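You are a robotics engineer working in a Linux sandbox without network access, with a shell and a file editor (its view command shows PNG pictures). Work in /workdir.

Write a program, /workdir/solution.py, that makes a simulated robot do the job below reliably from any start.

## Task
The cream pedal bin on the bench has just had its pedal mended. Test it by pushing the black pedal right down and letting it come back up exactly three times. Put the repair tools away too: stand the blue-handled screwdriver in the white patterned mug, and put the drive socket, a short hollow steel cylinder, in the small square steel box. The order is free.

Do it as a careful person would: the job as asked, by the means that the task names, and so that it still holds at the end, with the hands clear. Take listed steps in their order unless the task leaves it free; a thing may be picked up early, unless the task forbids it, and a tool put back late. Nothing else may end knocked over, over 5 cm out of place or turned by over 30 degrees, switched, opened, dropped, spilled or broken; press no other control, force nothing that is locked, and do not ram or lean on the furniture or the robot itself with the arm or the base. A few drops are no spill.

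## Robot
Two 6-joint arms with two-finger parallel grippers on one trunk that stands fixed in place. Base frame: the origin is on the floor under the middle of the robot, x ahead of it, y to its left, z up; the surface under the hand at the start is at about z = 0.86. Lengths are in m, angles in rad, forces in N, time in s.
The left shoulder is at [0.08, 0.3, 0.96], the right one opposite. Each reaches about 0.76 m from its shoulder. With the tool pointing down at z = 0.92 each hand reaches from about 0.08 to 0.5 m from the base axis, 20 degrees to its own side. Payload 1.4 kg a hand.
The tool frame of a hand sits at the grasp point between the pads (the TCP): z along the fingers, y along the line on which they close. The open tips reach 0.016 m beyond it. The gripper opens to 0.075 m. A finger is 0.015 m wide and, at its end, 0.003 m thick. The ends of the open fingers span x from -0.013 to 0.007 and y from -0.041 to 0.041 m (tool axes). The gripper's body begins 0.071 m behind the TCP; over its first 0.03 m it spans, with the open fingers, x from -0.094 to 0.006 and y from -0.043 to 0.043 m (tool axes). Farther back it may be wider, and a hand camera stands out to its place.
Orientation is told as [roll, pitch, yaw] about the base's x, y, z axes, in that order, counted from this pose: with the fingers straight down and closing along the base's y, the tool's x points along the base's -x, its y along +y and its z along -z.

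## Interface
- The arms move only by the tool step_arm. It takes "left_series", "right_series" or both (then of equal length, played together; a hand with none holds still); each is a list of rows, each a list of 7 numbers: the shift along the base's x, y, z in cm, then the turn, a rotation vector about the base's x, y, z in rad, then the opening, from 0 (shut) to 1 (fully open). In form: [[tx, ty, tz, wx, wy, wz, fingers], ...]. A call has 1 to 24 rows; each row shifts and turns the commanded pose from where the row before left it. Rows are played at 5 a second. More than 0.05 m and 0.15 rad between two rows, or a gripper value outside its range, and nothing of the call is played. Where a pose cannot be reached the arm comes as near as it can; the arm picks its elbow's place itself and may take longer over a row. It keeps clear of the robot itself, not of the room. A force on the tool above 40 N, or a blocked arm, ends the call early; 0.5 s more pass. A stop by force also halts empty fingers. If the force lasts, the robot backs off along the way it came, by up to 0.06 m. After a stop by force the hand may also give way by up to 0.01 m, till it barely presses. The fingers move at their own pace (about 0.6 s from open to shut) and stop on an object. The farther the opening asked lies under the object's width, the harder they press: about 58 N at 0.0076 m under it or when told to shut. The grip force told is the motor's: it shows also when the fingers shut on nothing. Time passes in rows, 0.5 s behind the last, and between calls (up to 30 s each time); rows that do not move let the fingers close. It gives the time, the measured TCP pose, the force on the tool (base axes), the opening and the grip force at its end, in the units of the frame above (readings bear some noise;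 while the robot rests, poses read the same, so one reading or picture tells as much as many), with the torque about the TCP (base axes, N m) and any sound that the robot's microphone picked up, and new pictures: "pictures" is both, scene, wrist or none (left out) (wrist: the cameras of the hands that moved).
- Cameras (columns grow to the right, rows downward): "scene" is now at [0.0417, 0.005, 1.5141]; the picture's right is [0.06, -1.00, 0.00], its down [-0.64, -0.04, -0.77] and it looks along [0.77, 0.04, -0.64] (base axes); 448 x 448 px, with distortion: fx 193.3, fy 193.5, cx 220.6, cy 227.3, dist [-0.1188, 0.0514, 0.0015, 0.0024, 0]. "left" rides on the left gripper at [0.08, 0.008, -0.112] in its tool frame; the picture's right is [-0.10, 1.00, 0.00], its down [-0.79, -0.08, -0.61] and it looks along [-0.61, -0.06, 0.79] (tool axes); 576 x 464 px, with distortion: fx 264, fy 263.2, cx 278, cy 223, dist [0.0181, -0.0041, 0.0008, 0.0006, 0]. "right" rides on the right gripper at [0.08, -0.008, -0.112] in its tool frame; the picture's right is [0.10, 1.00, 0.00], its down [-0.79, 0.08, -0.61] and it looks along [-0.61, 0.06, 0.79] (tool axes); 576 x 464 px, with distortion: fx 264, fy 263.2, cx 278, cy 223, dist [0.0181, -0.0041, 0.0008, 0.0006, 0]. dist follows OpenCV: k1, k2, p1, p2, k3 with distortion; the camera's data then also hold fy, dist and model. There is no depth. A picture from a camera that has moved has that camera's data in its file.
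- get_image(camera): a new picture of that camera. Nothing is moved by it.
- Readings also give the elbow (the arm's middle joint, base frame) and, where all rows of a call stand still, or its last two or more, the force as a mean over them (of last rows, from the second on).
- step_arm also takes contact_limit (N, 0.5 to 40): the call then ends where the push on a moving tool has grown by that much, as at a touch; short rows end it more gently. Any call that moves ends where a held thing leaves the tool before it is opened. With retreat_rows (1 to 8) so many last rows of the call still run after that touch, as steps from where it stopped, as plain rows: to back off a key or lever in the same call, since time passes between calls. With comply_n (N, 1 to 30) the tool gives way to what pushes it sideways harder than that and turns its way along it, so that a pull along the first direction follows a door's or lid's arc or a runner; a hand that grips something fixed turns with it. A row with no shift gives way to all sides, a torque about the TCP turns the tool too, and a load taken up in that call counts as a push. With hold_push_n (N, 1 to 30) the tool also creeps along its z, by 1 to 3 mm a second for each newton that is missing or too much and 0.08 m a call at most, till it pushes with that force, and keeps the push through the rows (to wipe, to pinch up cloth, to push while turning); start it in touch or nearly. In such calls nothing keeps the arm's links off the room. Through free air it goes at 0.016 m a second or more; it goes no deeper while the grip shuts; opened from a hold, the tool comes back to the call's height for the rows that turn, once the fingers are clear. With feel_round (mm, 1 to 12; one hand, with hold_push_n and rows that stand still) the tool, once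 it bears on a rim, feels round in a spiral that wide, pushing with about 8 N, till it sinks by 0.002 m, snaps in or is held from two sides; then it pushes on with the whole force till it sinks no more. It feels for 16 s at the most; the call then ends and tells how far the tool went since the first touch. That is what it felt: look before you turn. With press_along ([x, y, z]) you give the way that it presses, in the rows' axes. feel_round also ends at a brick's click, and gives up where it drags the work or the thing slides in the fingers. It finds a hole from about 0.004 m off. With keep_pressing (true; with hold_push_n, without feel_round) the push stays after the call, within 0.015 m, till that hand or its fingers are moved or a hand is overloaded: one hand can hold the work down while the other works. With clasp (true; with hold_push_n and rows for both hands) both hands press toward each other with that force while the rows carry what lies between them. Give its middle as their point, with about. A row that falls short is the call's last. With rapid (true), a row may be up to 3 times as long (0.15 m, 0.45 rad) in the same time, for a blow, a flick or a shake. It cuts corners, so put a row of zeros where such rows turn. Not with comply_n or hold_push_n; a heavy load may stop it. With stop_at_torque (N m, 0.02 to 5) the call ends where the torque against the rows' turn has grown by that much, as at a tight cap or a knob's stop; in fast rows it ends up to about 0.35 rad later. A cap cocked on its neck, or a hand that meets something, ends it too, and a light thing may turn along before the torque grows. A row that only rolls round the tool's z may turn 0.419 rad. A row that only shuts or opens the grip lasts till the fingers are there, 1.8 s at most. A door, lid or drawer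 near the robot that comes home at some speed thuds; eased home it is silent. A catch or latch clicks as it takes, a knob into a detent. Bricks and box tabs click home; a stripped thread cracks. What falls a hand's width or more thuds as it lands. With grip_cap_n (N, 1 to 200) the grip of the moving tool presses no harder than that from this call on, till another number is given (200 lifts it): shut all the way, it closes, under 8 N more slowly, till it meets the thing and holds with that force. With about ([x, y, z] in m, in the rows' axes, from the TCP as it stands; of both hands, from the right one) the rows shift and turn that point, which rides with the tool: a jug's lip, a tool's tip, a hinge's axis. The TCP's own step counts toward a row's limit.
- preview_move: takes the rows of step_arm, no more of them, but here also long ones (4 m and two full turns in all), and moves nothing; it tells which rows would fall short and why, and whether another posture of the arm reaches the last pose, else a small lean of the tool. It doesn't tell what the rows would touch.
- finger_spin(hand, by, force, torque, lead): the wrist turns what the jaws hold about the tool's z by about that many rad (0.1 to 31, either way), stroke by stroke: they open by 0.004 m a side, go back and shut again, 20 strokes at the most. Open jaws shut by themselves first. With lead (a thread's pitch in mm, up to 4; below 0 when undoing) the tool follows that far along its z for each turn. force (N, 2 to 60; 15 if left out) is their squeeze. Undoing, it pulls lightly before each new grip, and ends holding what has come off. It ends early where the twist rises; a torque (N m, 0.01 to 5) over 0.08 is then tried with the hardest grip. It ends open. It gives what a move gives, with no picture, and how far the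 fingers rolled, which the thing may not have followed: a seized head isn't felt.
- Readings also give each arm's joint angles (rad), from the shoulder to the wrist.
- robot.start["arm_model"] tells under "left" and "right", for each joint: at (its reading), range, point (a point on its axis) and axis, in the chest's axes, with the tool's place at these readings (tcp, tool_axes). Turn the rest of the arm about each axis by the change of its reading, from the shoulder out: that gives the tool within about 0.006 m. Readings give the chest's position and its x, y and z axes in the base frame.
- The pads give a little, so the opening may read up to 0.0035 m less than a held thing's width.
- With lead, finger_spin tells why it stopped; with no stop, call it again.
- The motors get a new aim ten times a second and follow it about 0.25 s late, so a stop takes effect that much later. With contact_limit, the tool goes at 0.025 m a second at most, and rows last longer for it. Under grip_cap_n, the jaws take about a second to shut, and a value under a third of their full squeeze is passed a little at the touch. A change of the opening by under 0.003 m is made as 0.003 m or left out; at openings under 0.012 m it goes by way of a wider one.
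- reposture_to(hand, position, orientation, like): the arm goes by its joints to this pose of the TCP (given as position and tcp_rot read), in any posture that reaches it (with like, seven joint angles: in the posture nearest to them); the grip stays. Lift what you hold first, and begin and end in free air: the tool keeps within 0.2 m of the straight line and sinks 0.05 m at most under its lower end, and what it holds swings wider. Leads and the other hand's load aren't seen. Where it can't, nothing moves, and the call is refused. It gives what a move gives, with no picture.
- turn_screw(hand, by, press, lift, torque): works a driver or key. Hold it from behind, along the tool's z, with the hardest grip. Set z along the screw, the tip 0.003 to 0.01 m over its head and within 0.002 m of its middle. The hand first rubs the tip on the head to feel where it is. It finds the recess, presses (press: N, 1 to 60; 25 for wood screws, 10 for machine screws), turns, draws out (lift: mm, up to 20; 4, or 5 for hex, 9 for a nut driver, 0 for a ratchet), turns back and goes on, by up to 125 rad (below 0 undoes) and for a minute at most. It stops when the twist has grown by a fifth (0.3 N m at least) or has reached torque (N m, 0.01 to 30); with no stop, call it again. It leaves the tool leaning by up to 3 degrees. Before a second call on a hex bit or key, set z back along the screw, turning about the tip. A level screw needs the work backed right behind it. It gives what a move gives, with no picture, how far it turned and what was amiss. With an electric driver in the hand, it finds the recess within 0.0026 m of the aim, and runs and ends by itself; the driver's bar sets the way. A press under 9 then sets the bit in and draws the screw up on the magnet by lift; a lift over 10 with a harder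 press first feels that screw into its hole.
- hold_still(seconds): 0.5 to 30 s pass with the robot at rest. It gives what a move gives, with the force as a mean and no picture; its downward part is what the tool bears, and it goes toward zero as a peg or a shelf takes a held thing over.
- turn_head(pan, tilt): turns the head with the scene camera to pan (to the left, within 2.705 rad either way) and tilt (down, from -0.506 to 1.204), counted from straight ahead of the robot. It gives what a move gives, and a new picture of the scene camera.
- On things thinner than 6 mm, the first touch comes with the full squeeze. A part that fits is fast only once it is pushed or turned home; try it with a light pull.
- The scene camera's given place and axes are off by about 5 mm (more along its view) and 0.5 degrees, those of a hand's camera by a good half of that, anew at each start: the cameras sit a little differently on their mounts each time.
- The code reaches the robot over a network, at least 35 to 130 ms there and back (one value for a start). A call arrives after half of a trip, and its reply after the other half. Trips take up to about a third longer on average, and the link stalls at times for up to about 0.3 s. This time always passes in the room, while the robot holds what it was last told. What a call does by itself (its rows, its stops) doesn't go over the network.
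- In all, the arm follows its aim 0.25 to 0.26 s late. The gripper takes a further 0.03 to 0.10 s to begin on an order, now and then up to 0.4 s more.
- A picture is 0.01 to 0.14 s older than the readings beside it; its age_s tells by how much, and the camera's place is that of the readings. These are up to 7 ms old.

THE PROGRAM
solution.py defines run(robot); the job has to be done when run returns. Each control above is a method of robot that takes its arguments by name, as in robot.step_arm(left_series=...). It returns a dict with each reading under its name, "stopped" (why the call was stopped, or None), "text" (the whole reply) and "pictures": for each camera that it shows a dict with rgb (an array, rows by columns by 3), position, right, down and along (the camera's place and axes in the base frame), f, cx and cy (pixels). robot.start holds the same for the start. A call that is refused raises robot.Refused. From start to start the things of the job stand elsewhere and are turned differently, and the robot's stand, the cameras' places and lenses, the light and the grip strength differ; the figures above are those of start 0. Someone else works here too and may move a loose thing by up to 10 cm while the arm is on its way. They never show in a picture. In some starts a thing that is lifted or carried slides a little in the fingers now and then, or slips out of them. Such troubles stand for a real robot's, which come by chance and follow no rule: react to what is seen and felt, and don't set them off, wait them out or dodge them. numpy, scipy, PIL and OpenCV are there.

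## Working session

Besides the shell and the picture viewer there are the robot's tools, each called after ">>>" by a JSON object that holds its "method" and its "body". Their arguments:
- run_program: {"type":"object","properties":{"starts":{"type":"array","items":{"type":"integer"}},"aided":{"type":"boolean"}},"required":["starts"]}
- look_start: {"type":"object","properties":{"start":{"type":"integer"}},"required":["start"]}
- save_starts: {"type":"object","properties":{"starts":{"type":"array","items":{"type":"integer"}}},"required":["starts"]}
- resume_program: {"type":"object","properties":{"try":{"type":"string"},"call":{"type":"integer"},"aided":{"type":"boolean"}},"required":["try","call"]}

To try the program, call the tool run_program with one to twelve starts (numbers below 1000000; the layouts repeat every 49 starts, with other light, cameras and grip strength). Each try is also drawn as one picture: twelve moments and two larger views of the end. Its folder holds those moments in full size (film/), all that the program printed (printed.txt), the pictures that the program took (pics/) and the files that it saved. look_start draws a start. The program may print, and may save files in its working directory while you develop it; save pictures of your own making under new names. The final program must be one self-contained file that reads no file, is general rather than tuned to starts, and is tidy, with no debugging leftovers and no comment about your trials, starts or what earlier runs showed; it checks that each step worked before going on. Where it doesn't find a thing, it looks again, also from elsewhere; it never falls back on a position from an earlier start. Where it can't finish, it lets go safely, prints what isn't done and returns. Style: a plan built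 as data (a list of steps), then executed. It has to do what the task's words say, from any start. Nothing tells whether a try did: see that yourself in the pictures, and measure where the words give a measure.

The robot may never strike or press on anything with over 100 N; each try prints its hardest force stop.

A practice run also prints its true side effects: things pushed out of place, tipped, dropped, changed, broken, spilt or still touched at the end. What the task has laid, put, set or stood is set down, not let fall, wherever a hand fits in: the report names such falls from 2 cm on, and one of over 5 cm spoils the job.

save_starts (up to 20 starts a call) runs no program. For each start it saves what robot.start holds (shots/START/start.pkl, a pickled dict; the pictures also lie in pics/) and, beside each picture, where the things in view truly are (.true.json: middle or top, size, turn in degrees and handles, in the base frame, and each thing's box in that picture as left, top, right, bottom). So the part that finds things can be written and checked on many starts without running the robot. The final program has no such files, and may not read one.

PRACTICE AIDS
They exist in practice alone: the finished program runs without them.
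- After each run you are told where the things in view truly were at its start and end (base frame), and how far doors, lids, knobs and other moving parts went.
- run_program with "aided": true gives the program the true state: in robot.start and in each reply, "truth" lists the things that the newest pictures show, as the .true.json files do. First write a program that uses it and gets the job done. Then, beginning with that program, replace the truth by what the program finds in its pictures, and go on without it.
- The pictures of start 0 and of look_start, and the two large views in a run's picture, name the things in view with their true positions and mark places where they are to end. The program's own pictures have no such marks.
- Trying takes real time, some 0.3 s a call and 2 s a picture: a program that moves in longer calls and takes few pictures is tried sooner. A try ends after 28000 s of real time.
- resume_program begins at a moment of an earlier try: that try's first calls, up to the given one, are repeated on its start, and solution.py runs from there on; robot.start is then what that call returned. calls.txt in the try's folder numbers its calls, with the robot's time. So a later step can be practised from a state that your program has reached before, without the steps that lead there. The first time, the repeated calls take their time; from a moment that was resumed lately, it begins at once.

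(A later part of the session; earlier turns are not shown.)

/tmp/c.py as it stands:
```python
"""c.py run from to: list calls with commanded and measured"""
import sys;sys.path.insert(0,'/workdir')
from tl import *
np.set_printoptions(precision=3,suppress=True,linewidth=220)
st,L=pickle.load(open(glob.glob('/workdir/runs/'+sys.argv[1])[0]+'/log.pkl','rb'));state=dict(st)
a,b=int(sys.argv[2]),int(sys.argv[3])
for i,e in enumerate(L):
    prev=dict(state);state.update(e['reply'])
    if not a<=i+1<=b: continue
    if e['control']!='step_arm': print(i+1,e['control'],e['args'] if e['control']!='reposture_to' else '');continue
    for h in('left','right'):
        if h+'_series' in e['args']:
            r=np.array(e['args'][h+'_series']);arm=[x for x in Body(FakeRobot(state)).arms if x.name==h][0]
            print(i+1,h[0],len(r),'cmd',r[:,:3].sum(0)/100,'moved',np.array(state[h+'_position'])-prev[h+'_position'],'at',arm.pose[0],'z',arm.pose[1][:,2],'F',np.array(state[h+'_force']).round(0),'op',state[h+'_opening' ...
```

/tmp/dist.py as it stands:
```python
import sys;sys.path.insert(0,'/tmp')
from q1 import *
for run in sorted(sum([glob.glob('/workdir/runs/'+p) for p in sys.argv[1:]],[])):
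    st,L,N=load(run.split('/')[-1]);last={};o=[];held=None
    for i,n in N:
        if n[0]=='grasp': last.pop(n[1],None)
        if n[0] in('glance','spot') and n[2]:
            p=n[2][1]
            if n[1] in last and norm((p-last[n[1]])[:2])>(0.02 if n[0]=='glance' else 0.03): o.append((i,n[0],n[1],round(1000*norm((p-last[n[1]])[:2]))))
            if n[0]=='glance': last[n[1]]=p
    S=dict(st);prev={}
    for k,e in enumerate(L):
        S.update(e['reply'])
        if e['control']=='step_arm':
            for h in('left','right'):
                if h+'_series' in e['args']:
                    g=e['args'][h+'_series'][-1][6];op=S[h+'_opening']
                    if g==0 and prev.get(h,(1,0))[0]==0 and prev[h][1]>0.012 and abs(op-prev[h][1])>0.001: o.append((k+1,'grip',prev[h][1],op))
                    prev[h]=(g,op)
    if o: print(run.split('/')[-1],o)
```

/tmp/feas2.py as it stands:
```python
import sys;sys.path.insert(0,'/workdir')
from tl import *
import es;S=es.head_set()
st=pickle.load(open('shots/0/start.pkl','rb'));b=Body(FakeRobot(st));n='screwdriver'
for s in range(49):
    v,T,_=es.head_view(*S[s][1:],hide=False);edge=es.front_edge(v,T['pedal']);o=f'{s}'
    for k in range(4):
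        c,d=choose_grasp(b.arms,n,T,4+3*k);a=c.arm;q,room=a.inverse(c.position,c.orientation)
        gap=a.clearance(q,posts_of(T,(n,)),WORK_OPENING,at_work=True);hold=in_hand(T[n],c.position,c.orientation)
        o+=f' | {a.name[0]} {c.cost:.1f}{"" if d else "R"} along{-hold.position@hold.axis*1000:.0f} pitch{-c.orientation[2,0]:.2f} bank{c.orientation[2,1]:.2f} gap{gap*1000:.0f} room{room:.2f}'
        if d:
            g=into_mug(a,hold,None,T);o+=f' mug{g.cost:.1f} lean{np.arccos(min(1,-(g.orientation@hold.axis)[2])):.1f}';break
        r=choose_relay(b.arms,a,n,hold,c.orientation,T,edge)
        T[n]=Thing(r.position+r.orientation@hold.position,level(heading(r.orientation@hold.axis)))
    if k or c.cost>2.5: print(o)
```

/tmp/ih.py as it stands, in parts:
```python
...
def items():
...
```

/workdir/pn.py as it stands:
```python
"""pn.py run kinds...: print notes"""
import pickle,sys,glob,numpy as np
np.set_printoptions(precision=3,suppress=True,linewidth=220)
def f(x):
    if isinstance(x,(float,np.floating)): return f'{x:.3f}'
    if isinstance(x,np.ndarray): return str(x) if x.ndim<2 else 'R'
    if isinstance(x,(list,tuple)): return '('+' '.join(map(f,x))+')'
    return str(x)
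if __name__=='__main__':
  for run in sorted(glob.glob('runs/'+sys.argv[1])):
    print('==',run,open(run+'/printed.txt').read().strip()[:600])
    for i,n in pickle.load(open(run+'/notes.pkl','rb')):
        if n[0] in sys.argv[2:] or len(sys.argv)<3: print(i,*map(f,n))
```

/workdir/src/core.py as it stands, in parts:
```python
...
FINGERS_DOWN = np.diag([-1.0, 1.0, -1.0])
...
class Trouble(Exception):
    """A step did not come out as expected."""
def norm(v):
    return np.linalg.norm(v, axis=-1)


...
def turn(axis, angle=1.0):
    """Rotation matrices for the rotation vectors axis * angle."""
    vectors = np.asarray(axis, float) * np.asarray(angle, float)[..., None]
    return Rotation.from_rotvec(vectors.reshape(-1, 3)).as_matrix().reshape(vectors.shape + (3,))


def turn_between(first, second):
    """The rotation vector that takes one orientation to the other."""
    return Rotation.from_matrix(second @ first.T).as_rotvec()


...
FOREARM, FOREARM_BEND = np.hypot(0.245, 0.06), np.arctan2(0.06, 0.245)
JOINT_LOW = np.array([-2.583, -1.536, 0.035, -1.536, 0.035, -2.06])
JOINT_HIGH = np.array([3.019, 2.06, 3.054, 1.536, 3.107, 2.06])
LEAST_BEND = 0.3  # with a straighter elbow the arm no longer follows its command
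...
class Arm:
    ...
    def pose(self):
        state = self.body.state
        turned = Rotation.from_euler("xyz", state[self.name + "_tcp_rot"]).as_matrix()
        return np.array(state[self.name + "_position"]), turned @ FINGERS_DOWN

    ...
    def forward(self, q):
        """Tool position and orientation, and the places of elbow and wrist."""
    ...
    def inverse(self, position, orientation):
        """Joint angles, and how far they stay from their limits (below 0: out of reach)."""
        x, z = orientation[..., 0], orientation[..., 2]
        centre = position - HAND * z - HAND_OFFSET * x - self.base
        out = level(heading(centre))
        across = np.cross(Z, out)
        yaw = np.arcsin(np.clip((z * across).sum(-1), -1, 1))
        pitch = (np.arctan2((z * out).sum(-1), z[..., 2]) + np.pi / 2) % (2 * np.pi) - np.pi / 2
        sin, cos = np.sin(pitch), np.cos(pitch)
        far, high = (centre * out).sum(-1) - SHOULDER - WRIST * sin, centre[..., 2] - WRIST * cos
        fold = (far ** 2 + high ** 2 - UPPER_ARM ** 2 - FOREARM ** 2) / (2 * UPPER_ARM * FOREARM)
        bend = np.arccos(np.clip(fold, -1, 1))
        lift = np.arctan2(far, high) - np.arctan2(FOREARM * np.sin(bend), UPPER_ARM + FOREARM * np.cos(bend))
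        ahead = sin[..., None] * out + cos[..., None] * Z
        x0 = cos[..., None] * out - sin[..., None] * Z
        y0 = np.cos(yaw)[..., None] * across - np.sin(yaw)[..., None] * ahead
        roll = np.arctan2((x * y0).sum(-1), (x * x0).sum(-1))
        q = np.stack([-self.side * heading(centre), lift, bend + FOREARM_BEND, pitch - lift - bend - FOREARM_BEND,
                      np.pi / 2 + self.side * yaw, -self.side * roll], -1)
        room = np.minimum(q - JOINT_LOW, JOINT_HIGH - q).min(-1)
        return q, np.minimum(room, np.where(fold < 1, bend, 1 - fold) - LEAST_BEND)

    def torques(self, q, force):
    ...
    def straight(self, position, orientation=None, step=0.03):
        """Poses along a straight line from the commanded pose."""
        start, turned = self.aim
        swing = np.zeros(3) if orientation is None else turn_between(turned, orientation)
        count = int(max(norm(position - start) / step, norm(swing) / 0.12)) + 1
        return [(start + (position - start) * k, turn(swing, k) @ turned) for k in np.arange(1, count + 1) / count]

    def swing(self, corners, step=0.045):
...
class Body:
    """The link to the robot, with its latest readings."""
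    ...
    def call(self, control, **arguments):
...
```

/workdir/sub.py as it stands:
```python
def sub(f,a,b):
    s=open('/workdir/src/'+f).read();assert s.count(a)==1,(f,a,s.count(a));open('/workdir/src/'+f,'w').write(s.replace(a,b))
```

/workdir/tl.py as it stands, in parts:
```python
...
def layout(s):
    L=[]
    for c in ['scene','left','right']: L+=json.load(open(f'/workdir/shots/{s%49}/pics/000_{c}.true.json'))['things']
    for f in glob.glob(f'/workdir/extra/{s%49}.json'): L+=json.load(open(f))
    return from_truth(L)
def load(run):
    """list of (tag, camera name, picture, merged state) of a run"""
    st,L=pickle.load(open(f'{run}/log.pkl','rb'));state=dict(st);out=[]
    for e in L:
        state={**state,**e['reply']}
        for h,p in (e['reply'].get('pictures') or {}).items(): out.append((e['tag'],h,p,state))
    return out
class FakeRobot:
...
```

```bash
cd /workdir; export OMP_NUM_THREADS=1; python /tmp/c.py 033_start1016 34 46; python pn.py 033_start1016 choice spot | sed -n 1,30p; cat > /tmp/osc3.py <<'E'
import sys;sys.path.insert(0,'/workdir')
from tl import *
np.set_printoptions(precision=4,suppress=True,linewidth=220)
st,L=pickle.load(open('/workdir/runs/033_start1016/log.pkl','rb'));state=dict(st)
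aim=np.array(st['right_position'])
for i,e in enumerate(L[:95]):
    r=e['reply']
    if e['control']=='step_arm' and 'right_series' in e['args']:
        aim=aim+np.array(e['args']['right_series'])[:,:3].sum(0)/100
        if r['stopped']: aim=np.array(r['right_position'])
        if i>30: print(i+1,aim,np.array(r['right_position'])-aim,r['right_joint angles'],[l for l in r['text'].splitlines() if 'short' in l or 'reach' in l or 'allow' in l])
    if e['control']=='reposture_to' and e['args']['hand']=='right': aim=np.array(e['args']['position'])
E
python /tmp/osc3.py
```

```text
34 r 2 cmd [0. 0. 0.] moved [0.001 0.    0.004] at [ 0.593 -0.354  0.906] z [ 0.402  0.005 -0.916] F [-4.  1. -1.] op 0.037  
35 r 3 cmd [0.    0.    0.035] moved [ 0.001 -0.     0.039] at [ 0.594 -0.354  0.945] z [ 0.415  0.008 -0.91 ] F [-5.  1. -3.] op 0.037  
36 r 4 cmd [-0.014 -0.     0.042] moved [ 0.007 -0.001  0.037] at [ 0.601 -0.355  0.983] z [ 0.481 -0.002 -0.877] F [-25.   4. -14.] op 0.037  
37 get_image {'camera': 'right'}
38 get_image {'camera': 'scene'}
39 r 13 cmd [0.046 0.262 0.018] moved [ 0.034  0.266 -0.021] at [ 0.635 -0.089  0.961] z [ 0.724 -0.08  -0.685] F [10.  6.  2.] op 0.0  
40 get_image {'camera': 'right'}
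41 r 1 cmd [0. 0. 0.] moved [-0.002 -0.002 -0.005] at [ 0.633 -0.091  0.956] z [ 0.716 -0.086 -0.693] F [7. 4. 1.] op 0.0  
42 r 2 cmd [ 0.015  0.006 -0.004] moved [ 0.016  0.003 -0.006] at [ 0.649 -0.088  0.95 ] z [ 0.792 -0.094 -0.604] F [ 7.  4. -0.] op 0.0  
43 get_image {'camera': 'right'}
44 r 3 cmd [0.02  0.002 0.008] moved [0.017 0.005 0.02 ] at [ 0.666 -0.083  0.97 ] z [ 0.803 -0.092 -0.589] F [-11.  -7.  -2.] op 0.0  
45 get_image {'camera': 'right'}
46 r 4 cmd [ 0.011 -0.007 -0.033] moved [ 0.012 -0.006 -0.023] at [ 0.678 -0.089  0.946] z [ 0.811 -0.093 -0.578] F [1. 1. 2.] op 0.0  
== runs/033_start1016 second press of the pedal: stopped in row 6 (right hand): the force on the tool passed its limit at 40 N (the readings are from after the stop); the commanded pose is now the measured one
All done.
5 choice socket (0.262 right [ 0.563 -0.157  0.882] R)
7 spot socket (0.581 [ 0.587 -0.155  0.88 ] R 0)
9 spot socket (0.622 [ 0.578 -0.157  0.886] R 0)
23 choice box (0.078 right [ 0.585 -0.34   0.885] R)
25 spot box (0.430 [ 0.605 -0.354  0.871] R 0)
27 spot box (0.392 [ 0.605 -0.354  0.873] R 0)
37 spot box (0.352 [ 0.656 -0.36   0.873] R 0)
38 choice pedal (4.999 right [ 0.662 -0.095  0.918] R)
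40 spot pedal (0.317 [ 0.699 -0.091  0.912] R 0)
41 choice pedal (5.246 right [ 0.682 -0.09   0.917] R)
43 spot pedal (0.265 [ 0.704 -0.089  0.91 ] R 0)
45 spot pedal (0.381 [ 0.694 -0.092  0.912] R 0)
58 choice pedal (5.173 right [ 0.678 -0.09   0.917] R)
60 spot pedal (0.279 [ 0.701 -0.089  0.91 ] R 0)
62 spot pedal (0.345 [ 0.705 -0.089  0.918] R 0)
76 choice pedal (5.006 right [ 0.664 -0.094  0.918] R)
78 spot pedal (0.424 [ 0.704 -0.09   0.91 ] R 0)
79 choice pedal (5.277 right [ 0.687 -0.088  0.917] R)
81 spot pedal (0.491 [ 0.685 -0.089  0.927] R 0)
83 spot pedal (0.450 [ 0.683 -0.094  0.927] R 0)
97 choice pedal (5.075 right [ 0.667 -0.093  0.918] R)
99 spot pedal (0.412 [ 0.705 -0.087  0.91 ] R 0)
100 choice pedal (5.330 right [ 0.687 -0.086  0.916] R)
102 spot pedal (0.461 [ 0.686 -0.088  0.925] R 0)
104 spot pedal (0.463 [ 0.683 -0.094  0.927] R 0)
119 choice screwdriver (1.708 left [0.468 0.127 0.878] R)
122 spot screwdriver (0.608 [0.482 0.106 0.879] R 0)
124 spot screwdriver (0.525 [0.479 0.107 0.876] R 0)
32 [ 0.5937 -0.3537  0.8989] [-0.001  -0.0008 -0.0021] [-0.106, 0.911, 0.0, 0.848, 0.976, 1.522, -0.122] ["right joints allow a turn about the tool's z of: [2.269, -1.92]"]
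33 [ 0.5937 -0.3537  0.9068] [-0.0023 -0.0004 -0.0048] [-0.106, 0.908, 0.0, 0.834, 0.995, 1.522, -0.12] ["right joints allow a turn about the tool's z of: [2.269, -1.92]"]
34 [ 0.5937 -0.3537  0.9068] [-0.0011 -0.0001 -0.001 ] [-0.106, 0.906, 0.0, 0.824, 1.002, 1.524, -0.12] ["right joints allow a turn about the tool's z of: [2.269, -1.92]"]
35 [ 0.5937 -0.3537  0.9418] [ 0.0002 -0.0003  0.0034] [-0.106, 0.946, 0.0, 0.593, 1.176, 1.52, -0.12] ["right joints allow a turn about the tool's z of: [2.269, -1.92]"]
36 [ 0.58   -0.354   0.9833] [ 0.0205 -0.0014 -0.0008] [-0.108, 0.97, 0.0, 0.41, 1.264, 1.52, -0.122] ["right joints allow a turn about the tool's z of: [2.269, -1.92]"]
39 [ 0.6264 -0.0923  1.0008] [ 0.0085  0.0032 -0.0394] [0.529, 0.925, 0.0, 0.841, 0.67, 2.021, -1.145] ["right joints allow a turn about the tool's z of: [3.316, -0.873]"]
41 [ 0.6264 -0.0923  1.0008] [ 0.0063  0.0017 -0.0446] [0.529, 0.922, 0.0, 0.86, 0.667, 2.021, -1.145] ["right joints allow a turn about the tool's z of: [3.316, -0.873]"]
42 [ 0.6409 -0.0863  0.9971] [ 0.0079 -0.0017 -0.0473] [0.532, 0.92, 0.0, 0.972, 0.44, 2.075, -1.189] ["right joints allow a turn about the tool's z of: [3.316, -0.698]"]
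44 [ 0.6607 -0.0845  1.0053] [ 0.0055  0.0013 -0.0354] [0.525, 1.014, 0.0, 0.73, 0.564, 2.073, -1.201] ["right joints allow a turn about the tool's z of: [0.698, -0.698]"]
46 [ 0.6719 -0.0914  0.9724] [ 0.006   0.0021 -0.026 ] [0.506, 1.051, 0.0, 0.764, 0.473, 2.065, -1.213] ["right joints allow a turn about the tool's z of: [3.316, -0.698]"]
47 [ 0.6719 -0.0914  0.962 ] [ 0.0074  0.0021 -0.0269] [0.504, 1.066, 0.0, 0.778, 0.447, 2.065, -1.215] ["right joints allow a turn about the tool's z of: [3.316, -0.698]"]
48 [ 0.6719 -0.0914  0.956 ] [ 0.0115  0.004  -0.0235] [0.504, 1.07, 0.0, 0.799, 0.393, 2.066, -1.216] ["right joints allow a turn about the tool's z of: [3.316, -0.698]"]
49 [ 0.6719 -0.0914  0.95  ] [ 0.0118  0.0044 -0.0182] [0.506, 1.07, 0.0, 0.803, 0.384, 2.066, -1.216] ["right joints allow a turn about the tool's z of: [3.316, -0.698]"]
50 [ 0.6719 -0.0914  0.944 ] [ 0.0143  0.0057 -0.0126] [0.506, 1.073, 0.0, 0.812, 0.353, 2.068, -1.218] ["right joints allow a turn about the tool's z of: [3.316, -0.698]"]
51 [ 0.6719 -0.0914  0.9553] [ 0.0134  0.0051 -0.023 ] [0.504, 1.07, 0.0, 0.813, 0.358, 2.068, -1.218] ["right joints allow a turn about the tool's z of: [3.316, -0.698]"]
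53 [ 0.6662 -0.0851  0.8438] [0.0287 0.0064 0.054 ] [0.522, 1.19, 0.0, 0.757, 0.251, 2.14, -1.206] ["right joints allow a turn about the tool's z of: [3.316, -0.698]"]
55 [ 0.6853 -0.0863  0.9363] [ 0.0098  0.0054 -0.026 ] [0.513, 1.171, 0.0, 0.73, 0.319, 2.11, -1.208] ["right joints allow a turn about the tool's z of: [3.316, -0.698]"]
56 [ 0.6495 -0.094   0.9867] [ 0.0118  0.0005 -0.0445] [0.515, 0.963, 0.0, 0.937, 0.41, 2.075, -1.215] ["right joints allow a turn about the tool's z of: [3.316, -0.698]"]
59 [ 0.6387 -0.0869  0.9984] [ 0.0105 -0.0021 -0.0475] [0.529, 0.949, 0.0, 0.894, 0.522, 2.07, -1.182] ["right joints allow a turn about the tool's z of: [3.316, -0.873]"]
61 [ 0.6567 -0.084   1.0072] [ 0.0086  0.0011 -0.0348] [0.524, 1.061, 0.0, 0.606, 0.675, 2.063, -1.185] ["right joints allow a turn about the tool's z of: [0.175, -0.873]"]
63 [ 0.6801 -0.0882  0.9786] [ 0.0115  0.0047 -0.01  ] [0.499, 1.201, 0.0, 0.391, 0.675, 2.046, -1.206] ["right joints allow a turn about the tool's z of: [0.0, -0.698]"]
64 [ 0.6772 -0.0918  0.9786] [ 0.0077  0.0029 -0.0393] [0.499, 1.173, 0.0, 0.529, 0.634, 2.051, -1.213] ["right joints allow a turn about the tool's z of: [0.175, -0.698]"]
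65 [ 0.6809 -0.0899  0.9786] [ 0.0089  0.0032 -0.0162] [0.497, 1.182, 0.0, 0.442, 0.663, 2.046, -1.213] ["right joints allow a turn about the tool's z of: [0.0, -0.698]"]
66 [ 0.6809 -0.0899  0.9589] [ 0.0075  0.0017 -0.0389] [0.496, 1.204, 0.0, 0.541, 0.592, 2.049, -1.215] ["right joints allow a turn about the tool's z of: [0.175, -0.698]"]
67 [ 0.6809 -0.0899  0.9529] [ 0.013   0.0041 -0.0196] [0.496, 1.187, 0.0, 0.552, 0.546, 2.051, -1.215] ["right joints allow a turn about the tool's z of: [0.175, -0.698]"]
68 [ 0.6809 -0.0899  0.9469] [ 0.0158  0.0045 -0.0152] [0.496, 1.178, 0.0, 0.59, 0.492, 2.054, -1.216] ["right joints allow a turn about the tool's z of: [0.349, -0.698]"]
69 [ 0.6809 -0.0899  0.9676] [ 0.0092  0.0006 -0.0255] [0.494, 1.169, 0.0, 0.541, 0.592, 2.047, -1.218] ["right joints allow a turn about the tool's z of: [0.175, -0.698]"]
71 [ 0.7063 -0.078   0.9422] [0. 0. 0.] [0.51, 1.26, 0.0, 0.445, 0.482, 2.117, -1.22] ["right joints allow a turn about the tool's z of: [0.0, -0.698]"]
73 [ 0.6714 -0.0734  1.0027] [-0.0009  0.0004 -0.0067] [0.548, 1.023, 0.0, 0.681, 0.517, 2.142, -1.199] ["right joints allow a turn about the tool's z of: [3.316, -0.873]"]
75 [ 0.2183 -0.5815  1.0104] [ 0.0004 -0.0051  0.0022] [-1.063, 0.07, 0.0, 1.62, 1.112, 1.573, -0.012] ["right joints allow a turn about the tool's z of: [2.094, -2.094]"]
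77 [ 0.628  -0.0915  1.0008] [-0.0018  0.0027  0.0002] [0.532, 0.859, 0.0, 0.806, 0.747, 2.0, -1.147] ["right joints allow a turn about the tool's z of: [3.316, -0.873]"]
79 [ 0.628  -0.0915  1.0008] [-0.0018  0.0027  0.0005] [0.532, 0.859, 0.0, 0.806, 0.747, 2.0, -1.147] ["right joints allow a turn about the tool's z of: [3.316, -0.873]"]
80 [ 0.6465 -0.0846  0.9971] [-0.0014  0.      0.0011] [0.536, 0.869, 0.0, 0.881, 0.552, 2.054, -1.19] ["right joints allow a turn about the tool's z of: [3.316, -0.698]"]
82 [ 0.6513 -0.0863  0.9744] [-0.002   0.0012  0.0103] [0.532, 0.876, 0.0, 0.932, 0.48, 2.054, -1.197] ["right joints allow a turn about the tool's z of: [3.316, -0.698]"]
84 [ 0.6682 -0.0933  0.9415] [-0.0028 -0.0013  0.0034] [0.503, 0.956, 0.0, 0.939, 0.4, 2.04, -1.218] ["right joints allow a turn about the tool's z of: [3.316, -0.698]"]
85 [ 0.6682 -0.0933  0.9355] [-0.0011  0.0001  0.0098] [0.504, 0.958, 0.0, 0.939, 0.386, 2.04, -1.218] ["right joints allow a turn about the tool's z of: [3.316, -0.698]"]
86 [ 0.6682 -0.0933  0.9295] [0.0002 0.0008 0.0107] [0.504, 0.965, 0.0, 0.949, 0.361, 2.04, -1.223] ["right joints allow a turn about the tool's z of: [3.316, -0.698]"]
87 [ 0.6682 -0.0933  0.9235] [0.0004 0.0003 0.0101] [0.503, 0.97, 0.0, 0.969, 0.34, 2.04, -1.223] ["right joints allow a turn about the tool's z of: [3.316, -0.698]"]
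88 [ 0.6682 -0.0933  0.9175] [0.0016 0.0015 0.0142] [0.504, 0.972, 0.0, 0.977, 0.318, 2.04, -1.223] ["right joints allow a turn about the tool's z of: [3.316, -0.698]"]
89 [ 0.6682 -0.0933  0.9115] [0.0038 0.0022 0.0199] [0.504, 0.974, 0.0, 0.986, 0.29, 2.042, -1.223] ["right joints allow a turn about the tool's z of: [3.316, -0.698]"]
90 [ 0.6682 -0.0933  0.9183] [0.0036 0.0017 0.0137] [0.503, 0.972, 0.0, 0.986, 0.29, 2.042, -1.227] ["right joints allow a turn about the tool's z of: [3.316, -0.698]"]
92 [ 0.6521 -0.0909  0.8458] [0.0215 0.0041 0.0555] [0.504, 1.005, 0.0, 1.051, 0.178, 2.021, -1.223] ["right joints allow a turn about the tool's z of: [3.316, -0.698]"]
94 [ 0.6718 -0.0916  0.936 ] [ 0.0003 -0.     -0.0103] [0.503, 0.988, 0.0, 0.976, 0.3, 2.042, -1.223] ["right joints allow a turn about the tool's z of: [3.316, -0.698]"]
95 [ 0.6479 -0.0906  0.9857] [ 0.0003 -0.0001 -0.0111] [0.525, 0.874, 0.0, 0.963, 0.473, 2.051, -1.213] ["right joints allow a turn about the tool's z of: [3.316, -0.698]"]
```

```bash
cd /workdir; export OMP_NUM_THREADS=1; cat > /tmp/t36.py <<'E'
import sys;sys.path.insert(0,'/workdir')
from tl import *
np.set_printoptions(precision=4,suppress=True,linewidth=220)
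st,L=pickle.load(open('/workdir/runs/033_start1016/log.pkl','rb'));state=dict(st)
for i in (34,35,38):
    print(i+1,np.array(L[i]['args']['right_series'])[:5]);print('\n'.join(l for l in L[i]['reply']['text'].splitlines() if not l.startswith('left')))
import collections,re
C=collections.Counter()
for run in sorted(glob.glob('/workdir/runs/03[0-3]*')):
    st,L=pickle.load(open(run+'/log.pkl','rb'))
    for e in L:
        for l in e['reply']['text'].splitlines():
            k=re.sub(r'[-\d.]+','#',l)
            C[k]+=1
for k,v in C.most_common(): print(v,k[:250])
E
python /tmp/t36.py
```

```text
35 [[0.     0.     1.1667 0.     0.     0.     0.4933]
 [0.     0.     1.1667 0.     0.     0.     0.4933]
 [0.     0.     1.1667 0.     0.     0.     0.4933]]
t: 48.0
right_position: [0.5939, -0.354, 0.9452]
right_tcp_rot: [-0.003, -0.428, 0.026]
right_force: [-4.7, 0.7, -2.6]
right_ft_torque: [-0.07, -0.02, -0.05]
right_opening: 0.037
right_finger_force: 0.1
right_joint angles: [-0.106, 0.946, 0.0, 0.593, 1.176, 1.52, -0.12]
right_elbow: [0.2931, -0.3251, 1.114]
right joints allow a turn about the tool's z of: [2.269, -1.92]
chest position: [-0.0, 0.0001, 0.9601]
chest axes: [[1.0, 0.0, 0.0], [0.0, 1.0, 0.0], [0.0, 0.0, 1.0]]
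head pan, tilt: [-0.03, 0.848]
36 [[-0.4551 -0.0125  1.3835  0.      0.      0.      0.4933]
 [-0.4551 -0.0125  1.3835  0.      0.      0.      0.4933]
 [-0.4551 -0.0125  1.3835  0.      0.      0.      0.4933]
 [ 0.      0.      0.      0.      0.      0.      0.4933]]
t: 49.4
right_position: [0.6005, -0.3554, 0.9825]
right_tcp_rot: [-0.016, -0.501, 0.03]
right_force: [-25.1, 3.9, -13.6]
right_ft_torque: [-0.11, -0.93, -0.06]
right_opening: 0.037
right_finger_force: 0.2
right_joint angles: [-0.108, 0.97, 0.0, 0.41, 1.264, 1.52, -0.122]
right_elbow: [0.2959, -0.326, 1.109]
right joints allow a turn about the tool's z of: [2.269, -1.92]
chest position: [-0.0, 0.0001, 0.9601]
chest axes: [[1.0, 0.0, 0.0], [0.0, 1.0, 0.0], [0.0, 0.0, 1.0]]
head pan, tilt: [-0.03, 0.848]
39 [[ 0.8944  1.6052 -0.1618 -0.0696 -0.0199  0.1077  0.    ]
 [ 0.8462  1.7058 -0.1029 -0.0703 -0.0205  0.1071  0.    ]
 [ 0.8029  1.7759 -0.0528 -0.0716 -0.0215  0.106   0.    ]
 [ 0.7533  1.846  -0.0016 -0.0731 -0.0226  0.1048  0.    ]
 [ 0.669   1.9618  0.062  -0.0742 -0.0234  0.1038  0.    ]]
t: 57.8
right_position: [0.6349, -0.0891, 0.9614]
right_tcp_rot: [-0.815, 0.035, 1.493]
right_force: [9.7, 5.6, 1.8]
right_ft_torque: [0.03, 0.07, 0.01]
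right_opening: 0.0
right_finger_force: 44.3
right_joint angles: [0.529, 0.925, 0.0, 0.841, 0.67, 2.021, -1.145]
right_elbow: [0.2592, -0.1831, 1.119]
right joints allow a turn about the tool's z of: [3.316, -0.873]
chest position: [-0.0, 0.0001, 0.9601]
chest axes: [[1.0, 0.0, 0.0], [0.0, 1.0, 0.0], [0.0, 0.0, 1.0]]
head pan, tilt: [-0.03, 0.848]
5015 t: #
5015 left_position: [#, #, #]
5015 left_tcp_rot: [#, #, #]
5015 left_force: [#, #, #]
5015 left_ft_torque: [#, #, #]
5015 left_opening: #
5015 left_finger_force: #
5015 left_joint angles: [#, #, #, #, #, #, #]
5015 left_elbow: [#, #, #]
5015 right_position: [#, #, #]
5015 right_tcp_rot: [#, #, #]
5015 right_force: [#, #, #]
5015 right_ft_torque: [#, #, #]
5015 right_opening: #
5015 right_finger_force: #
5015 right_joint angles: [#, #, #, #, #, #, #]
5015 right_elbow: [#, #, #]
5015 chest position: [#, #, #]
5015 chest axes: [[#, #, #], [#, #, #], [#, #, #]]
5015 head pan, tilt: [#, #]
2706 left joints allow a turn about the tool's z of: [#, #]
2344 right joints allow a turn about the tool's z of: [#, #]
1942 taken
298 left_mean force: [#, #, #]
298 right_mean force: [#, #, #]
145 heard: thud
144 heard: click
117 stops so far: #, the hardest at # N
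1 heard: thud, thud
1 stopped in row # (right hand): the force on the tool passed its limit at # N (the readings are from after the stop); the commanded pose is now the measured one
1 stopped (right hand): the force on the tool passed its limit at # N (the readings are from after the stop); the commanded pose is now the measured one
1 stopped in row # (left hand): the force on the tool passed its limit at # N (the readings are from after the stop); the commanded pose is now the measured one
```

```bash
cd /workdir; export OMP_NUM_THREADS=1; cat > /tmp/t37.py <<'E'
import sys;sys.path.insert(0,'/workdir')
from tl import *
np.set_printoptions(precision=4,suppress=True,linewidth=220)
for run in sorted(glob.glob('/workdir/runs/0[23]*')):
    try: st,L=pickle.load(open(run+'/log.pkl','rb'))
    except: continue
    for i,e in enumerate(L):
        if e['reply'].get('stopped') or 'stopped' in e['reply']['text']: print(run[-14:],i+1,e['control'],repr(e['reply'].get('stopped'))[:150])
st,L=pickle.load(open('/workdir/runs/033_start1016/log.pkl','rb'))
for i in (36,37,38,39): print(i+1,L[i]['reply']['text'][-400:],[np.array(p['position']) for p in (L[i]['reply'].get('pictures') or {}).values()])
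E
python /tmp/t37.py; sed -n 34,41p runs/033_start1016/calls.txt | cut -c1-200
```

```text
ns/020_start19 19 step_arm 'stopped in row 1 (right hand): the arm was blocked (hand on something outside); the commanded pose is now the measured one'
ns/020_start19 24 step_arm 'stopped in row 1 (right hand): the arm was blocked (hand on something outside); the commanded pose is now the measured one'
ns/021_start22 15 step_arm 'stopped in row 12 (left hand): the force on the tool passed its limit at 40 N (the readings are from after the stop); the commanded pose is now the m
ns/021_start25 18 step_arm 'stopped in row 18 (right hand): the arm was blocked (hand on something outside); the commanded pose is now the measured one'
ns/021_start29 16 step_arm 'stopped in row 18 (left hand): the arm was blocked (hand on something outside); the commanded pose is now the measured one'
ns/021_start41 16 step_arm 'stopped in row 18 (right hand): the arm was blocked (hand on something outside); the commanded pose is now the measured one'
ns/021_start43 19 step_arm 'stopped in row 12 (right hand): the arm was blocked (hand on something outside); the commanded pose is now the measured one'
ns/021_start44 18 step_arm 'stopped in row 12 (right hand): the force on the tool passed its limit at 40 N (the readings are from after the stop); the commanded pose is now the 
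ns/024_start43 19 step_arm 'stopped in row 24 (right hand): the arm was blocked (hand on something outside); the commanded pose is now the measured one'
ns/025_start27 55 step_arm 'stopped in row 17 (right hand): the force on the tool passed its limit at 40 N (the readings are from after the stop); the commanded pose is now the 
uns/025_start6 76 step_arm 'stopped in row 18 (right hand): the force on the tool passed its limit at 40 N (the readings are from after the stop); the commanded pose is now the 
/029_start1013 48 step_arm 'stopped in row 17 (right hand): the force on the tool passed its limit at 40 N (the readings are from after the stop); the commanded pose is now the 
/033_start1016 71 step_arm 'stopped in row 6 (right hand): the force on the tool passed its limit at 40 N (the readings are from after the stop); the commanded pose is now the m
/033_start1016 72 hold_still 'stopped (right hand): the force on the tool passed its limit at 40 N (the readings are from after the stop); the commanded pose is now the measured o
/033_start1027 51 step_arm 'stopped in row 18 (left hand): the force on the tool passed its limit at 40 N (the readings are from after the stop); the commanded pose is now the m
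37 taken [array([ 0.4777, -0.3653,  1.0427])]
38 taken [array([ 0.0345, -0.0024,  1.5013])]
39 [9.7, 5.6, 1.8]
right_ft_torque: [0.03, 0.07, 0.01]
right_opening: 0.0
right_finger_force: 44.3
right_joint angles: [0.529, 0.925, 0.0, 0.841, 0.67, 2.021, -1.145]
right_elbow: [0.2592, -0.1831, 1.119]
right joints allow a turn about the tool's z of: [3.316, -0.873]
chest position: [-0.0, 0.0001, 0.9601]
chest axes: [[1.0, 0.0, 0.0], [0.0, 1.0, 0.0], [0.0, 0.0, 1.0]]
head pan, tilt: [-0.03, 0.848] []
40 taken [array([ 0.5531, -0.1606,  1.043 ])]
34 46.7 s step_arm
35 48.0 s step_arm
36 49.4 s step_arm
37 49.5 s get_image
38 52.3 s get_image
39 57.8 s step_arm
40 57.9 s get_image
41 59.9 s step_arm
```

```bash
cd /workdir; export OMP_NUM_THREADS=1; cat tl.py | head -40; cat > /tmp/lag.py <<'E'
import sys;sys.path.insert(0,'/workdir')
from tl import *
np.set_printoptions(precision=3,suppress=True,linewidth=220)
rows=[]
for run in sorted(glob.glob('/workdir/runs/'+sys.argv[1])):
    st,L=pickle.load(open(run+'/log.pkl','rb'));state=dict(st)
    arms={a.name:a for a in Body(FakeRobot(st)).arms};aim={h:a.pose for h,a in arms.items()}
    for i,e in enumerate(L):
        r=e['reply'];state.update(r)
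        if e['control']=='reposture_to':
            h=e['args']['hand'];aim[h]=(np.array(e['args']['position']),Rotation.from_euler('xyz',e['args']['orientation']).as_matrix()@FINGERS_DOWN)
        if e['control']!='step_arm': continue
        for h in arms:
            if h+'_series' not in e['args']: continue
            arms[h].body.state=state
            S=np.array(e['args'][h+'_series']);p,R=aim[h];least=9
            for s in S:
                p=p+s[:3]/100;R=turn(s[3:6])@R;least=min(least,arms[h].inverse(p,R)[0][2]-FOREARM_BEND)
            aim[h]=arms[h].pose if r['stopped'] else (p,R)
            P,RR=arms[h].pose
            rows.append((run[-13:],i+1,h[0],len(S),norm(S[:,:3].sum(0))/100,least,arms[h].inverse(p,R)[0][2]-FOREARM_BEND,r[h+'_joint angles'][3]-FOREARM_BEND,P-p,norm(turn_between(R,RR)),np.abs(S[-1,:6]).max()<1e-9,r[h+'_force']))
pickle.dump(rows,open('/tmp/lag.pkl','wb'))
print('straight elbows')
for r in rows:
    if r[7]<0.33 or r[5]<0.33: print(*[f'{x:.3f}' if isinstance(x,float) else x for x in r])
far=np.array([norm(r[8]) for r in rows if r[10] and r[4]>0.08])
print(len(far),np.percentile(far,[50,90,99,100]))
for r in rows:
    if r[10] and r[4]>0.08 and norm(r[8])>0.018: print(*[f'{x:.3f}' if isinstance(x,float) else x for x in r])
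E
python /tmp/lag.py '03[0-3]*'; python /tmp/dist.py '033*' 2>&1 | tail -15
```

```text
"""true layouts as Things"""
import sys;sys.path[:0]=['/workdir','/workdir/src']
from plan import *
import json,pickle,glob,os
def from_truth(L):
    T={}
    for t in L:
        n=t['name']
        if 'top' in t and 'goal' not in n:
            if 'mug' in n: T['mug']=Thing(np.r_[t['top'][:2],TABLE],Z)
            if 'back box' in n: T['box']=Thing(np.r_[t['top'][:2],TABLE],level(np.radians(t['yaw'])))
        if 'centre' not in t: continue
        c=np.array(t['centre']);d=level(np.radians(t.get('yaw',0)))
        if n=='pedal':
            ax=np.array(t['axis']);T['pedal']=Thing(np.r_[c[:2],0.904],unit(np.array([ax[1],-ax[0],0])))
        elif 'screwdriver' in n and 'goal' not in n: T['screwdriver']=Thing(c-d*(TIP_REACH-0.085),d)
        elif 'socket' in n and 'goal' not in n: T['socket']=Thing(c,Z if t['tilt']<30 or t['tilt']>150 else d)
        elif 'back box' in n: T['box']=Thing(np.r_[c[:2],TABLE],d)
        elif 'patterned mug' in n: T['mug']=Thing(np.r_[(c-0.0193*d)[:2],TABLE],Z)
    return T
def layout(s):
    L=[]
    for c in ['scene','left','right']: L+=json.load(open(f'/workdir/shots/{s%49}/pics/000_{c}.true.json'))['things']
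    for f in glob.glob(f'/workdir/extra/{s%49}.json'): L+=json.load(open(f))
    return from_truth(L)
def load(run):
    """list of (tag, camera name, picture, merged state) of a run"""
    st,L=pickle.load(open(f'{run}/log.pkl','rb'));state=dict(st);out=[]
    for e in L:
        state={**state,**e['reply']}
        for h,p in (e['reply'].get('pictures') or {}).items(): out.append((e['tag'],h,p,state))
    return out
class FakeRobot:
    def __init__(s,st): s.start=st
def hidden_by_arms(st,origin,pts):
    b=Body(FakeRobot(st));d=unit(np.asarray(pts)-origin)
    for a in b.arms:
        q=a.inverse(*a.pose)[0];p,R,e,w=a.forward(q)
        C=np.vstack([np.linspace(a.base,e,6),np.linspace(e,w,8),np.linspace(w,p-0.1*R[:,2]-0.04*R[:,0],5),p+FINGER_SPHERES[:,:3]@R.T,p+BODY_SPHERES[:,:3]@R.T])-origin
        if (norm(np.cross(C[:,None],d[None]))<0.052).any(): return True
straight elbows
030_start1021 65 r 5 0.047 0.302 0.302 0.338 [-0.001 -0.001  0.002] 0.007 True [-12.7, -6.2, -2.3]
030_start1021 66 r 2 0.006 0.320 0.336 0.336 [-0.    -0.001  0.004] 0.006 False [-8.2, -3.9, -0.6]
033_start1016 36 r 4 0.044 0.030 0.030 0.170 [ 0.02  -0.001 -0.001] 0.082 True [-25.1, 3.9, -13.6]
033_start1016 39 r 13 0.266 0.072 0.563 0.601 [ 0.009  0.003 -0.039] 0.022 True [9.7, 5.6, 1.8]
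033_start1016 61 r 3 0.020 0.309 0.309 0.366 [ 0.009  0.001 -0.035] 0.031 True [-12.7, -8.2, -3.0]
033_start1016 63 r 5 0.037 0.025 0.025 0.151 [ 0.012  0.005 -0.01 ] 0.074 True [-10.3, -5.2, 1.6]
033_start1016 64 r 1 0.005 0.253 0.253 0.289 [ 0.008  0.003 -0.039] 0.034 False [11.5, 7.0, 1.5]
033_start1016 65 r 1 0.004 0.053 0.053 0.202 [ 0.009  0.003 -0.016] 0.054 False [-11.5, -5.2, 0.6]
033_start1016 66 r 4 0.020 0.167 0.315 0.301 [ 0.007  0.002 -0.039] 0.036 False [11.0, 7.5, 1.6]
033_start1016 67 r 2 0.006 0.336 0.356 0.312 [ 0.013  0.004 -0.02 ] 0.058 False [3.8, 4.1, 3.7]
033_start1016 69 r 1 0.021 0.240 0.240 0.301 [ 0.009  0.001 -0.026] 0.044 False [-4.9, -1.8, 0.5]
033_start1016 71 r 24 0.119 0.312 0.474 0.205 [0.037 0.009 0.093] 0.297 False [-21.0, -11.4, -1.4]
033_start1016 73 r 4 0.070 0.304 0.436 0.441 [-0.001  0.    -0.007] 0.022 False [7.6, 4.6, 2.6]
429 [0.004 0.01  0.025 0.04 ]
030_start1023 105 l 13 0.086 0.331 0.462 0.455 [ 0.001 -0.002 -0.021] 0.055 True [7.2, -1.6, 1.3]
/031_start981 108 l 14 0.087 0.828 1.005 1.003 [ 0.002  0.001 -0.02 ] 0.052 True [7.3, -1.6, 1.2]
/031_start995 193 l 10 0.146 0.916 0.962 1.001 [ 0.     0.001 -0.025] 0.051 True [5.9, -0.9, 1.3]
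/031_start997 130 l 15 0.391 0.480 0.480 0.498 [-0.001  0.002 -0.02 ] 0.051 True [9.2, 0.4, 2.1]
/031_start997 134 l 14 0.089 0.456 0.826 0.825 [ 0.004  0.002 -0.025] 0.058 True [8.9, 0.9, 0.8]
/031_start997 172 l 14 0.088 0.456 0.818 0.821 [ 0.003  0.002 -0.024] 0.058 True [9.3, 1.2, 0.6]
/031_start997 211 l 14 0.089 0.464 0.823 0.837 [ 0.003  0.003 -0.025] 0.051 True [7.3, 1.8, 0.9]
/031_start997 251 l 14 0.090 0.456 0.817 0.816 [ 0.004  0.002 -0.024] 0.053 True [8.1, 1.5, 0.2]
/031_start997 289 l 14 0.089 0.461 0.817 0.816 [ 0.004  0.003 -0.024] 0.054 True [2.0, 1.2, -1.0]
032_start1010 109 l 14 0.099 1.141 1.342 1.340 [ 0.003  0.001 -0.018] 0.050 True [5.2, 0.1, -2.3]
/032_start997 137 l 14 0.088 0.468 0.832 0.823 [ 0.004  0.004 -0.022] 0.055 True [8.0, 1.1, 0.4]
033_start1016 39 r 13 0.266 0.072 0.563 0.601 [ 0.009  0.003 -0.039] 0.022 True [9.7, 5.6, 1.8]
033_start1016 [(37, 'spot', 'box', 69)]
033_start1020 [(105, 'spot', 'mug', 32), (104, 'grip', 0.0277, 0.0266)]
033_start1022 [(112, 'grip', 0.0262, 0.0245)]
```

```bash
cd /workdir; cp -r src /tmp/src_033; cat sub.py; python - <<'E'
from sub import sub
sub('core.py','''        """Joint angles, and how far they stay from their limits (below 0: out of reach)."""''',
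'''        """Joint angles, and how far they stay from their limits (below 0: out of reach)."""''')
sub('core.py','''        bend = np.arccos(np.clip(fold, -1, 1))
        lift''','''        spare = np.where(fold < 1, np.arccos(np.clip(fold, -1, 1)), 1 - fold) - LEAST_BEND
        bend = LEAST_BEND + np.maximum(spare, 0)
        lift''')
sub('core.py','''        room = np.minimum(q - JOINT_LOW, JOINT_HIGH - q).min(-1)
        return q, np.minimum(room, np.where(fold < 1, bend, 1 - fold) - LEAST_BEND)
''','''        return q, np.minimum(spare, np.minimum(q - JOINT_LOW, JOINT_HIGH - q).min(-1))
''')
sub('core.py','''        """Poses along a straight line from the commanded pose."""''','''        """Poses along a straight line from the commanded pose, drawn in where the line is out of reach."""''')
sub('core.py','''        return [(start + (position - start) * k, turn(swing, k) @ turned) for k in np.arange(1, count + 1) / count]
''','''        shares = np.arange(1, count + 1) / count
        q = self.inverse(start + np.outer(shares, position - start), turn(swing, shares) @ turned)[0]
        return list(zip(*self.forward(q.clip(JOINT_LOW, JOINT_HIGH))[:2]))
''')
E
cat /tmp/extra_spill.py; python - <<'E'
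import pickle,numpy as np
st=pickle.load(open('/workdir/shots/0/start.pkl','rb'))
for h in ('left','right'): print([j['range'] for j in st['arm_model'][h]['joints']] if 'joints' in st['arm_model'][h] else st['arm_model'][h])
E
```

```text
def sub(f,a,b):
    s=open('/workdir/src/'+f).read();assert s.count(a)==1,(f,a,s.count(a));open('/workdir/src/'+f,'w').write(s.replace(a,b))

SHAPES["socket"]=SHAPES["socket"][:1]
def spill(self):
    arm,_=self.pick_up("socket",4)
    rng=np.random.default_rng(int(self.things["socket"].position[0]*1e6))
    p=self.things["socket"].position;out=level(arm.azimuth(p))
    tilt=np.arccos(-arm.aim[1][2,2])
    R=turn(Z,rng.uniform(-0.7,0.7))@turn(np.cross(out,Z),min(1.0,1.45-tilt))@arm.aim[1]
    arm.travel(p+0.075*Z+0.02*out,R,self.posts())
    self.let_go(arm,0.06)
    self.body.call("hold_still",seconds=3)
    arm.move(arm.aim[0]+0.05*Z);self.park()
    r=self.body.call("get_image",camera="scene")
    c=[np.array(t["centre"]) for t in r["truth"] if "socket" in t["name"] and "centre" in t]
    if c and c[0][2]>0.8:
        for d,st,off in((0.27,1.0,0.08),(0.23,0.85,0),(0.18,0.7,0)):
            v=choose_view(arm,c[0]+off*level(rng.uniform(0,7)),self.posts(),d,st);arm.travel(v.position,v.orientation,self.posts());self.picture(arm.name)
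PLAN=PLAN[:2]+[Step("spill",spill,(),1)]
{'at': [-0.00367, 0.46478, 0.0, 1.62473, 1.04824, 1.56486, -0.00593], 'range': [[-2.58309, 3.01942], [-1.53589, 2.05949], [0.0, 0.0], [0.03491, 3.05433], [-1.53589, 1.53589], [0.03491, 3.10669], [-2.05949, 2.05949]], 'point': [[0.06, 0.3, -0.0409], [0.08, 0.3, 0.0], [0.08, 0.3, 0.0], [0.1983, 0.3005, 0.236], [0.4408, 0.3013, 0.1667], [0.4806, 0.3015, 0.0928], [0.4413, 0.3012, 0.0574]], 'axis': [[0.0, 0.0, -1.0], [-0.0036, 1.0, 0.0], [0.0, 0.0, 0.0], [-0.0036, 1.0, 0.0], [-0.0036, 1.0, 0.0], [1.0, 0.0036, 0.0039], [-0.004, 0.0059, 1.0]], 'slides': [False, False, False, False, False, False, False], 'tcp': [0.3978, 0.3005, -0.0738], 'tool_axes': [[-1.0, 0.0023, -0.004], [0.0023, 1.0, -0.0059], [0.004, -0.0059, -1.0]]}
{'at': [-0.00541, 0.46426, 0.0, 1.62909, 1.0383, 1.57778, -0.00576], 'range': [[-2.58309, 3.01942], [-1.53589, 2.05949], [0.0, 0.0], [0.03491, 3.05433], [-1.53589, 1.53589], [0.03491, 3.10669], [-2.05949, 2.05949]], 'point': [[0.06, -0.3, -0.0409], [0.08, -0.3001, 0.0], [0.08, -0.3001, 0.0], [0.1982, -0.3007, 0.2361], [0.4405, -0.302, 0.1658], [0.4807, -0.3023, 0.0922], [0.4415, -0.3023, 0.0565]], 'axis': [[0.0, 0.0, 1.0], [0.0054, 1.0, 0.0], [0.0, 0.0, 0.0], [0.0054, 1.0, 0.0], [0.0054, 1.0, 0.0], [-0.9999, 0.0054, -0.0098], [0.0098, -0.007, -0.9999]], 'slides': [False, False, False, False, False, False, False], 'tcp': [0.3988, -0.3032, -0.075], 'tool_axes': [[-1.0, -0.0003, -0.0098], [-0.0003, 1.0, -0.007], [0.0098, -0.007, -0.9999]]}
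```

```bash
cd /workdir; export OMP_NUM_THREADS=1; cat /tmp/dist.py; cat > /tmp/dist3.py <<'E'
import sys;sys.path.insert(0,'/workdir')
from tl import *
import collections
D=collections.defaultdict(list)
for run in sorted(glob.glob('/workdir/runs/0[23]*')):
    try: N=pickle.load(open(run+'/notes.pkl','rb'))
    except: continue
    s=int(run.split('start')[1]);T=layout(s);first={}
    for i,n in N:
        if n[0]=='glance' and n[2] is not None and n[1] not in first: first[n[1]]=n[2][1]
    for k,p in first.items():
        if k in T:
            d=norm((p-T[k].position)[:2]);D[k].append(d)
            if d>0.03: print(run[-14:],k,round(d,3))
for k in D: print(k,len(D[k]),np.percentile(D[k],[50,90,100]).round(3))
E
python /tmp/dist3.py
```

```text
import sys;sys.path.insert(0,'/tmp')
from q1 import *
for run in sorted(sum([glob.glob('/workdir/runs/'+p) for p in sys.argv[1:]],[])):
    st,L,N=load(run.split('/')[-1]);last={};o=[];held=None
    for i,n in N:
        if n[0]=='grasp': last.pop(n[1],None)
        if n[0] in('glance','spot') and n[2]:
            p=n[2][1]
            if n[1] in last and norm((p-last[n[1]])[:2])>(0.02 if n[0]=='glance' else 0.03): o.append((i,n[0],n[1],round(1000*norm((p-last[n[1]])[:2]))))
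            if n[0]=='glance': last[n[1]]=p
    S=dict(st);prev={}
    for k,e in enumerate(L):
        S.update(e['reply'])
        if e['control']=='step_arm':
            for h in('left','right'):
                if h+'_series' in e['args']:
                    g=e['args'][h+'_series'][-1][6];op=S[h+'_opening']
                    if g==0 and prev.get(h,(1,0))[0]==0 and prev[h][1]>0.012 and abs(op-prev[h][1])>0.001: o.append((k+1,'grip',prev[h][1],op))
                    prev[h]=(g,op)
    if o: print(run.split('/')[-1],o)
ns/021_start44 box 0.641
ns/021_start44 socket 0.571
uns/025_start0 mug 0.035
uns/026_start0 mug 0.037
ns/027_start17 mug 0.032
pedal 101 [0.009 0.014 0.017]
mug 101 [0.011 0.022 0.037]
screwdriver 101 [0.008 0.013 0.016]
box 101 [0.008 0.015 0.641]
socket 100 [0.006 0.013 0.571]
```

```bash
cd /workdir; cat > src/extra.py <<'E'

SLIPS={}
real_play=Body.play
def play(self,moves):
    for arm,poses in moves.items():
        if len(arm.load) and arm.grip==0:
            key=len(arm.load)
            if key not in SLIPS:
                rng=np.random.default_rng(int(abs(arm.aim[0][0])*1e7))
                SLIPS[key]=[int(rng.integers(0,3)),rng.random()]
            SLIPS[key][0]-=1
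            if SLIPS[key][0]==-1:
                part=poses[:1+int(SLIPS[key][1]*len(poses))]
                real_play(self,{arm:part})
                print("MIMIC slip",len(REC.LOG),arm.pose[0])
                self.call("step_arm",**{arm.name+"_series":[[0,0,0,0,0,0,0.5]]})
                self.call("step_arm",**{arm.name+"_series":[[0,0,0,0,0,0,0.0]]*2})
                arm.aim,arm.in_step=arm.pose,False
                raise Trouble("stopped: the held thing has left the tool")
    real_play(self,moves)
Body.play=play
E
python build.py dev; export OMP_NUM_THREADS=1; python /tmp/feas2.py 2>&1 | tail -5
```

```text
1347 lines
37 | l 2.7 along2 pitch-0.00 bank-0.10 gap81 room0.50 mug1.4 lean0.0
41 | l 4.7R along1 pitch0.56 bank0.00 gap48 room0.55 | l 1.5 along2 pitch0.15 bank0.00 gap85 room0.57 mug1.4 lean0.1
43 | l 2.5 along2 pitch-0.29 bank0.10 gap56 room0.40 mug1.1 lean0.1
46 | l 2.5 along2 pitch-0.00 bank-0.10 gap18 room0.47 mug0.8 lean0.0
48 | l 4.1R along-8 pitch0.15 bank0.00 gap85 room0.67 | l 1.0 along2 pitch-0.00 bank0.00 gap83 room0.36 mug0.8 lean0.0
```

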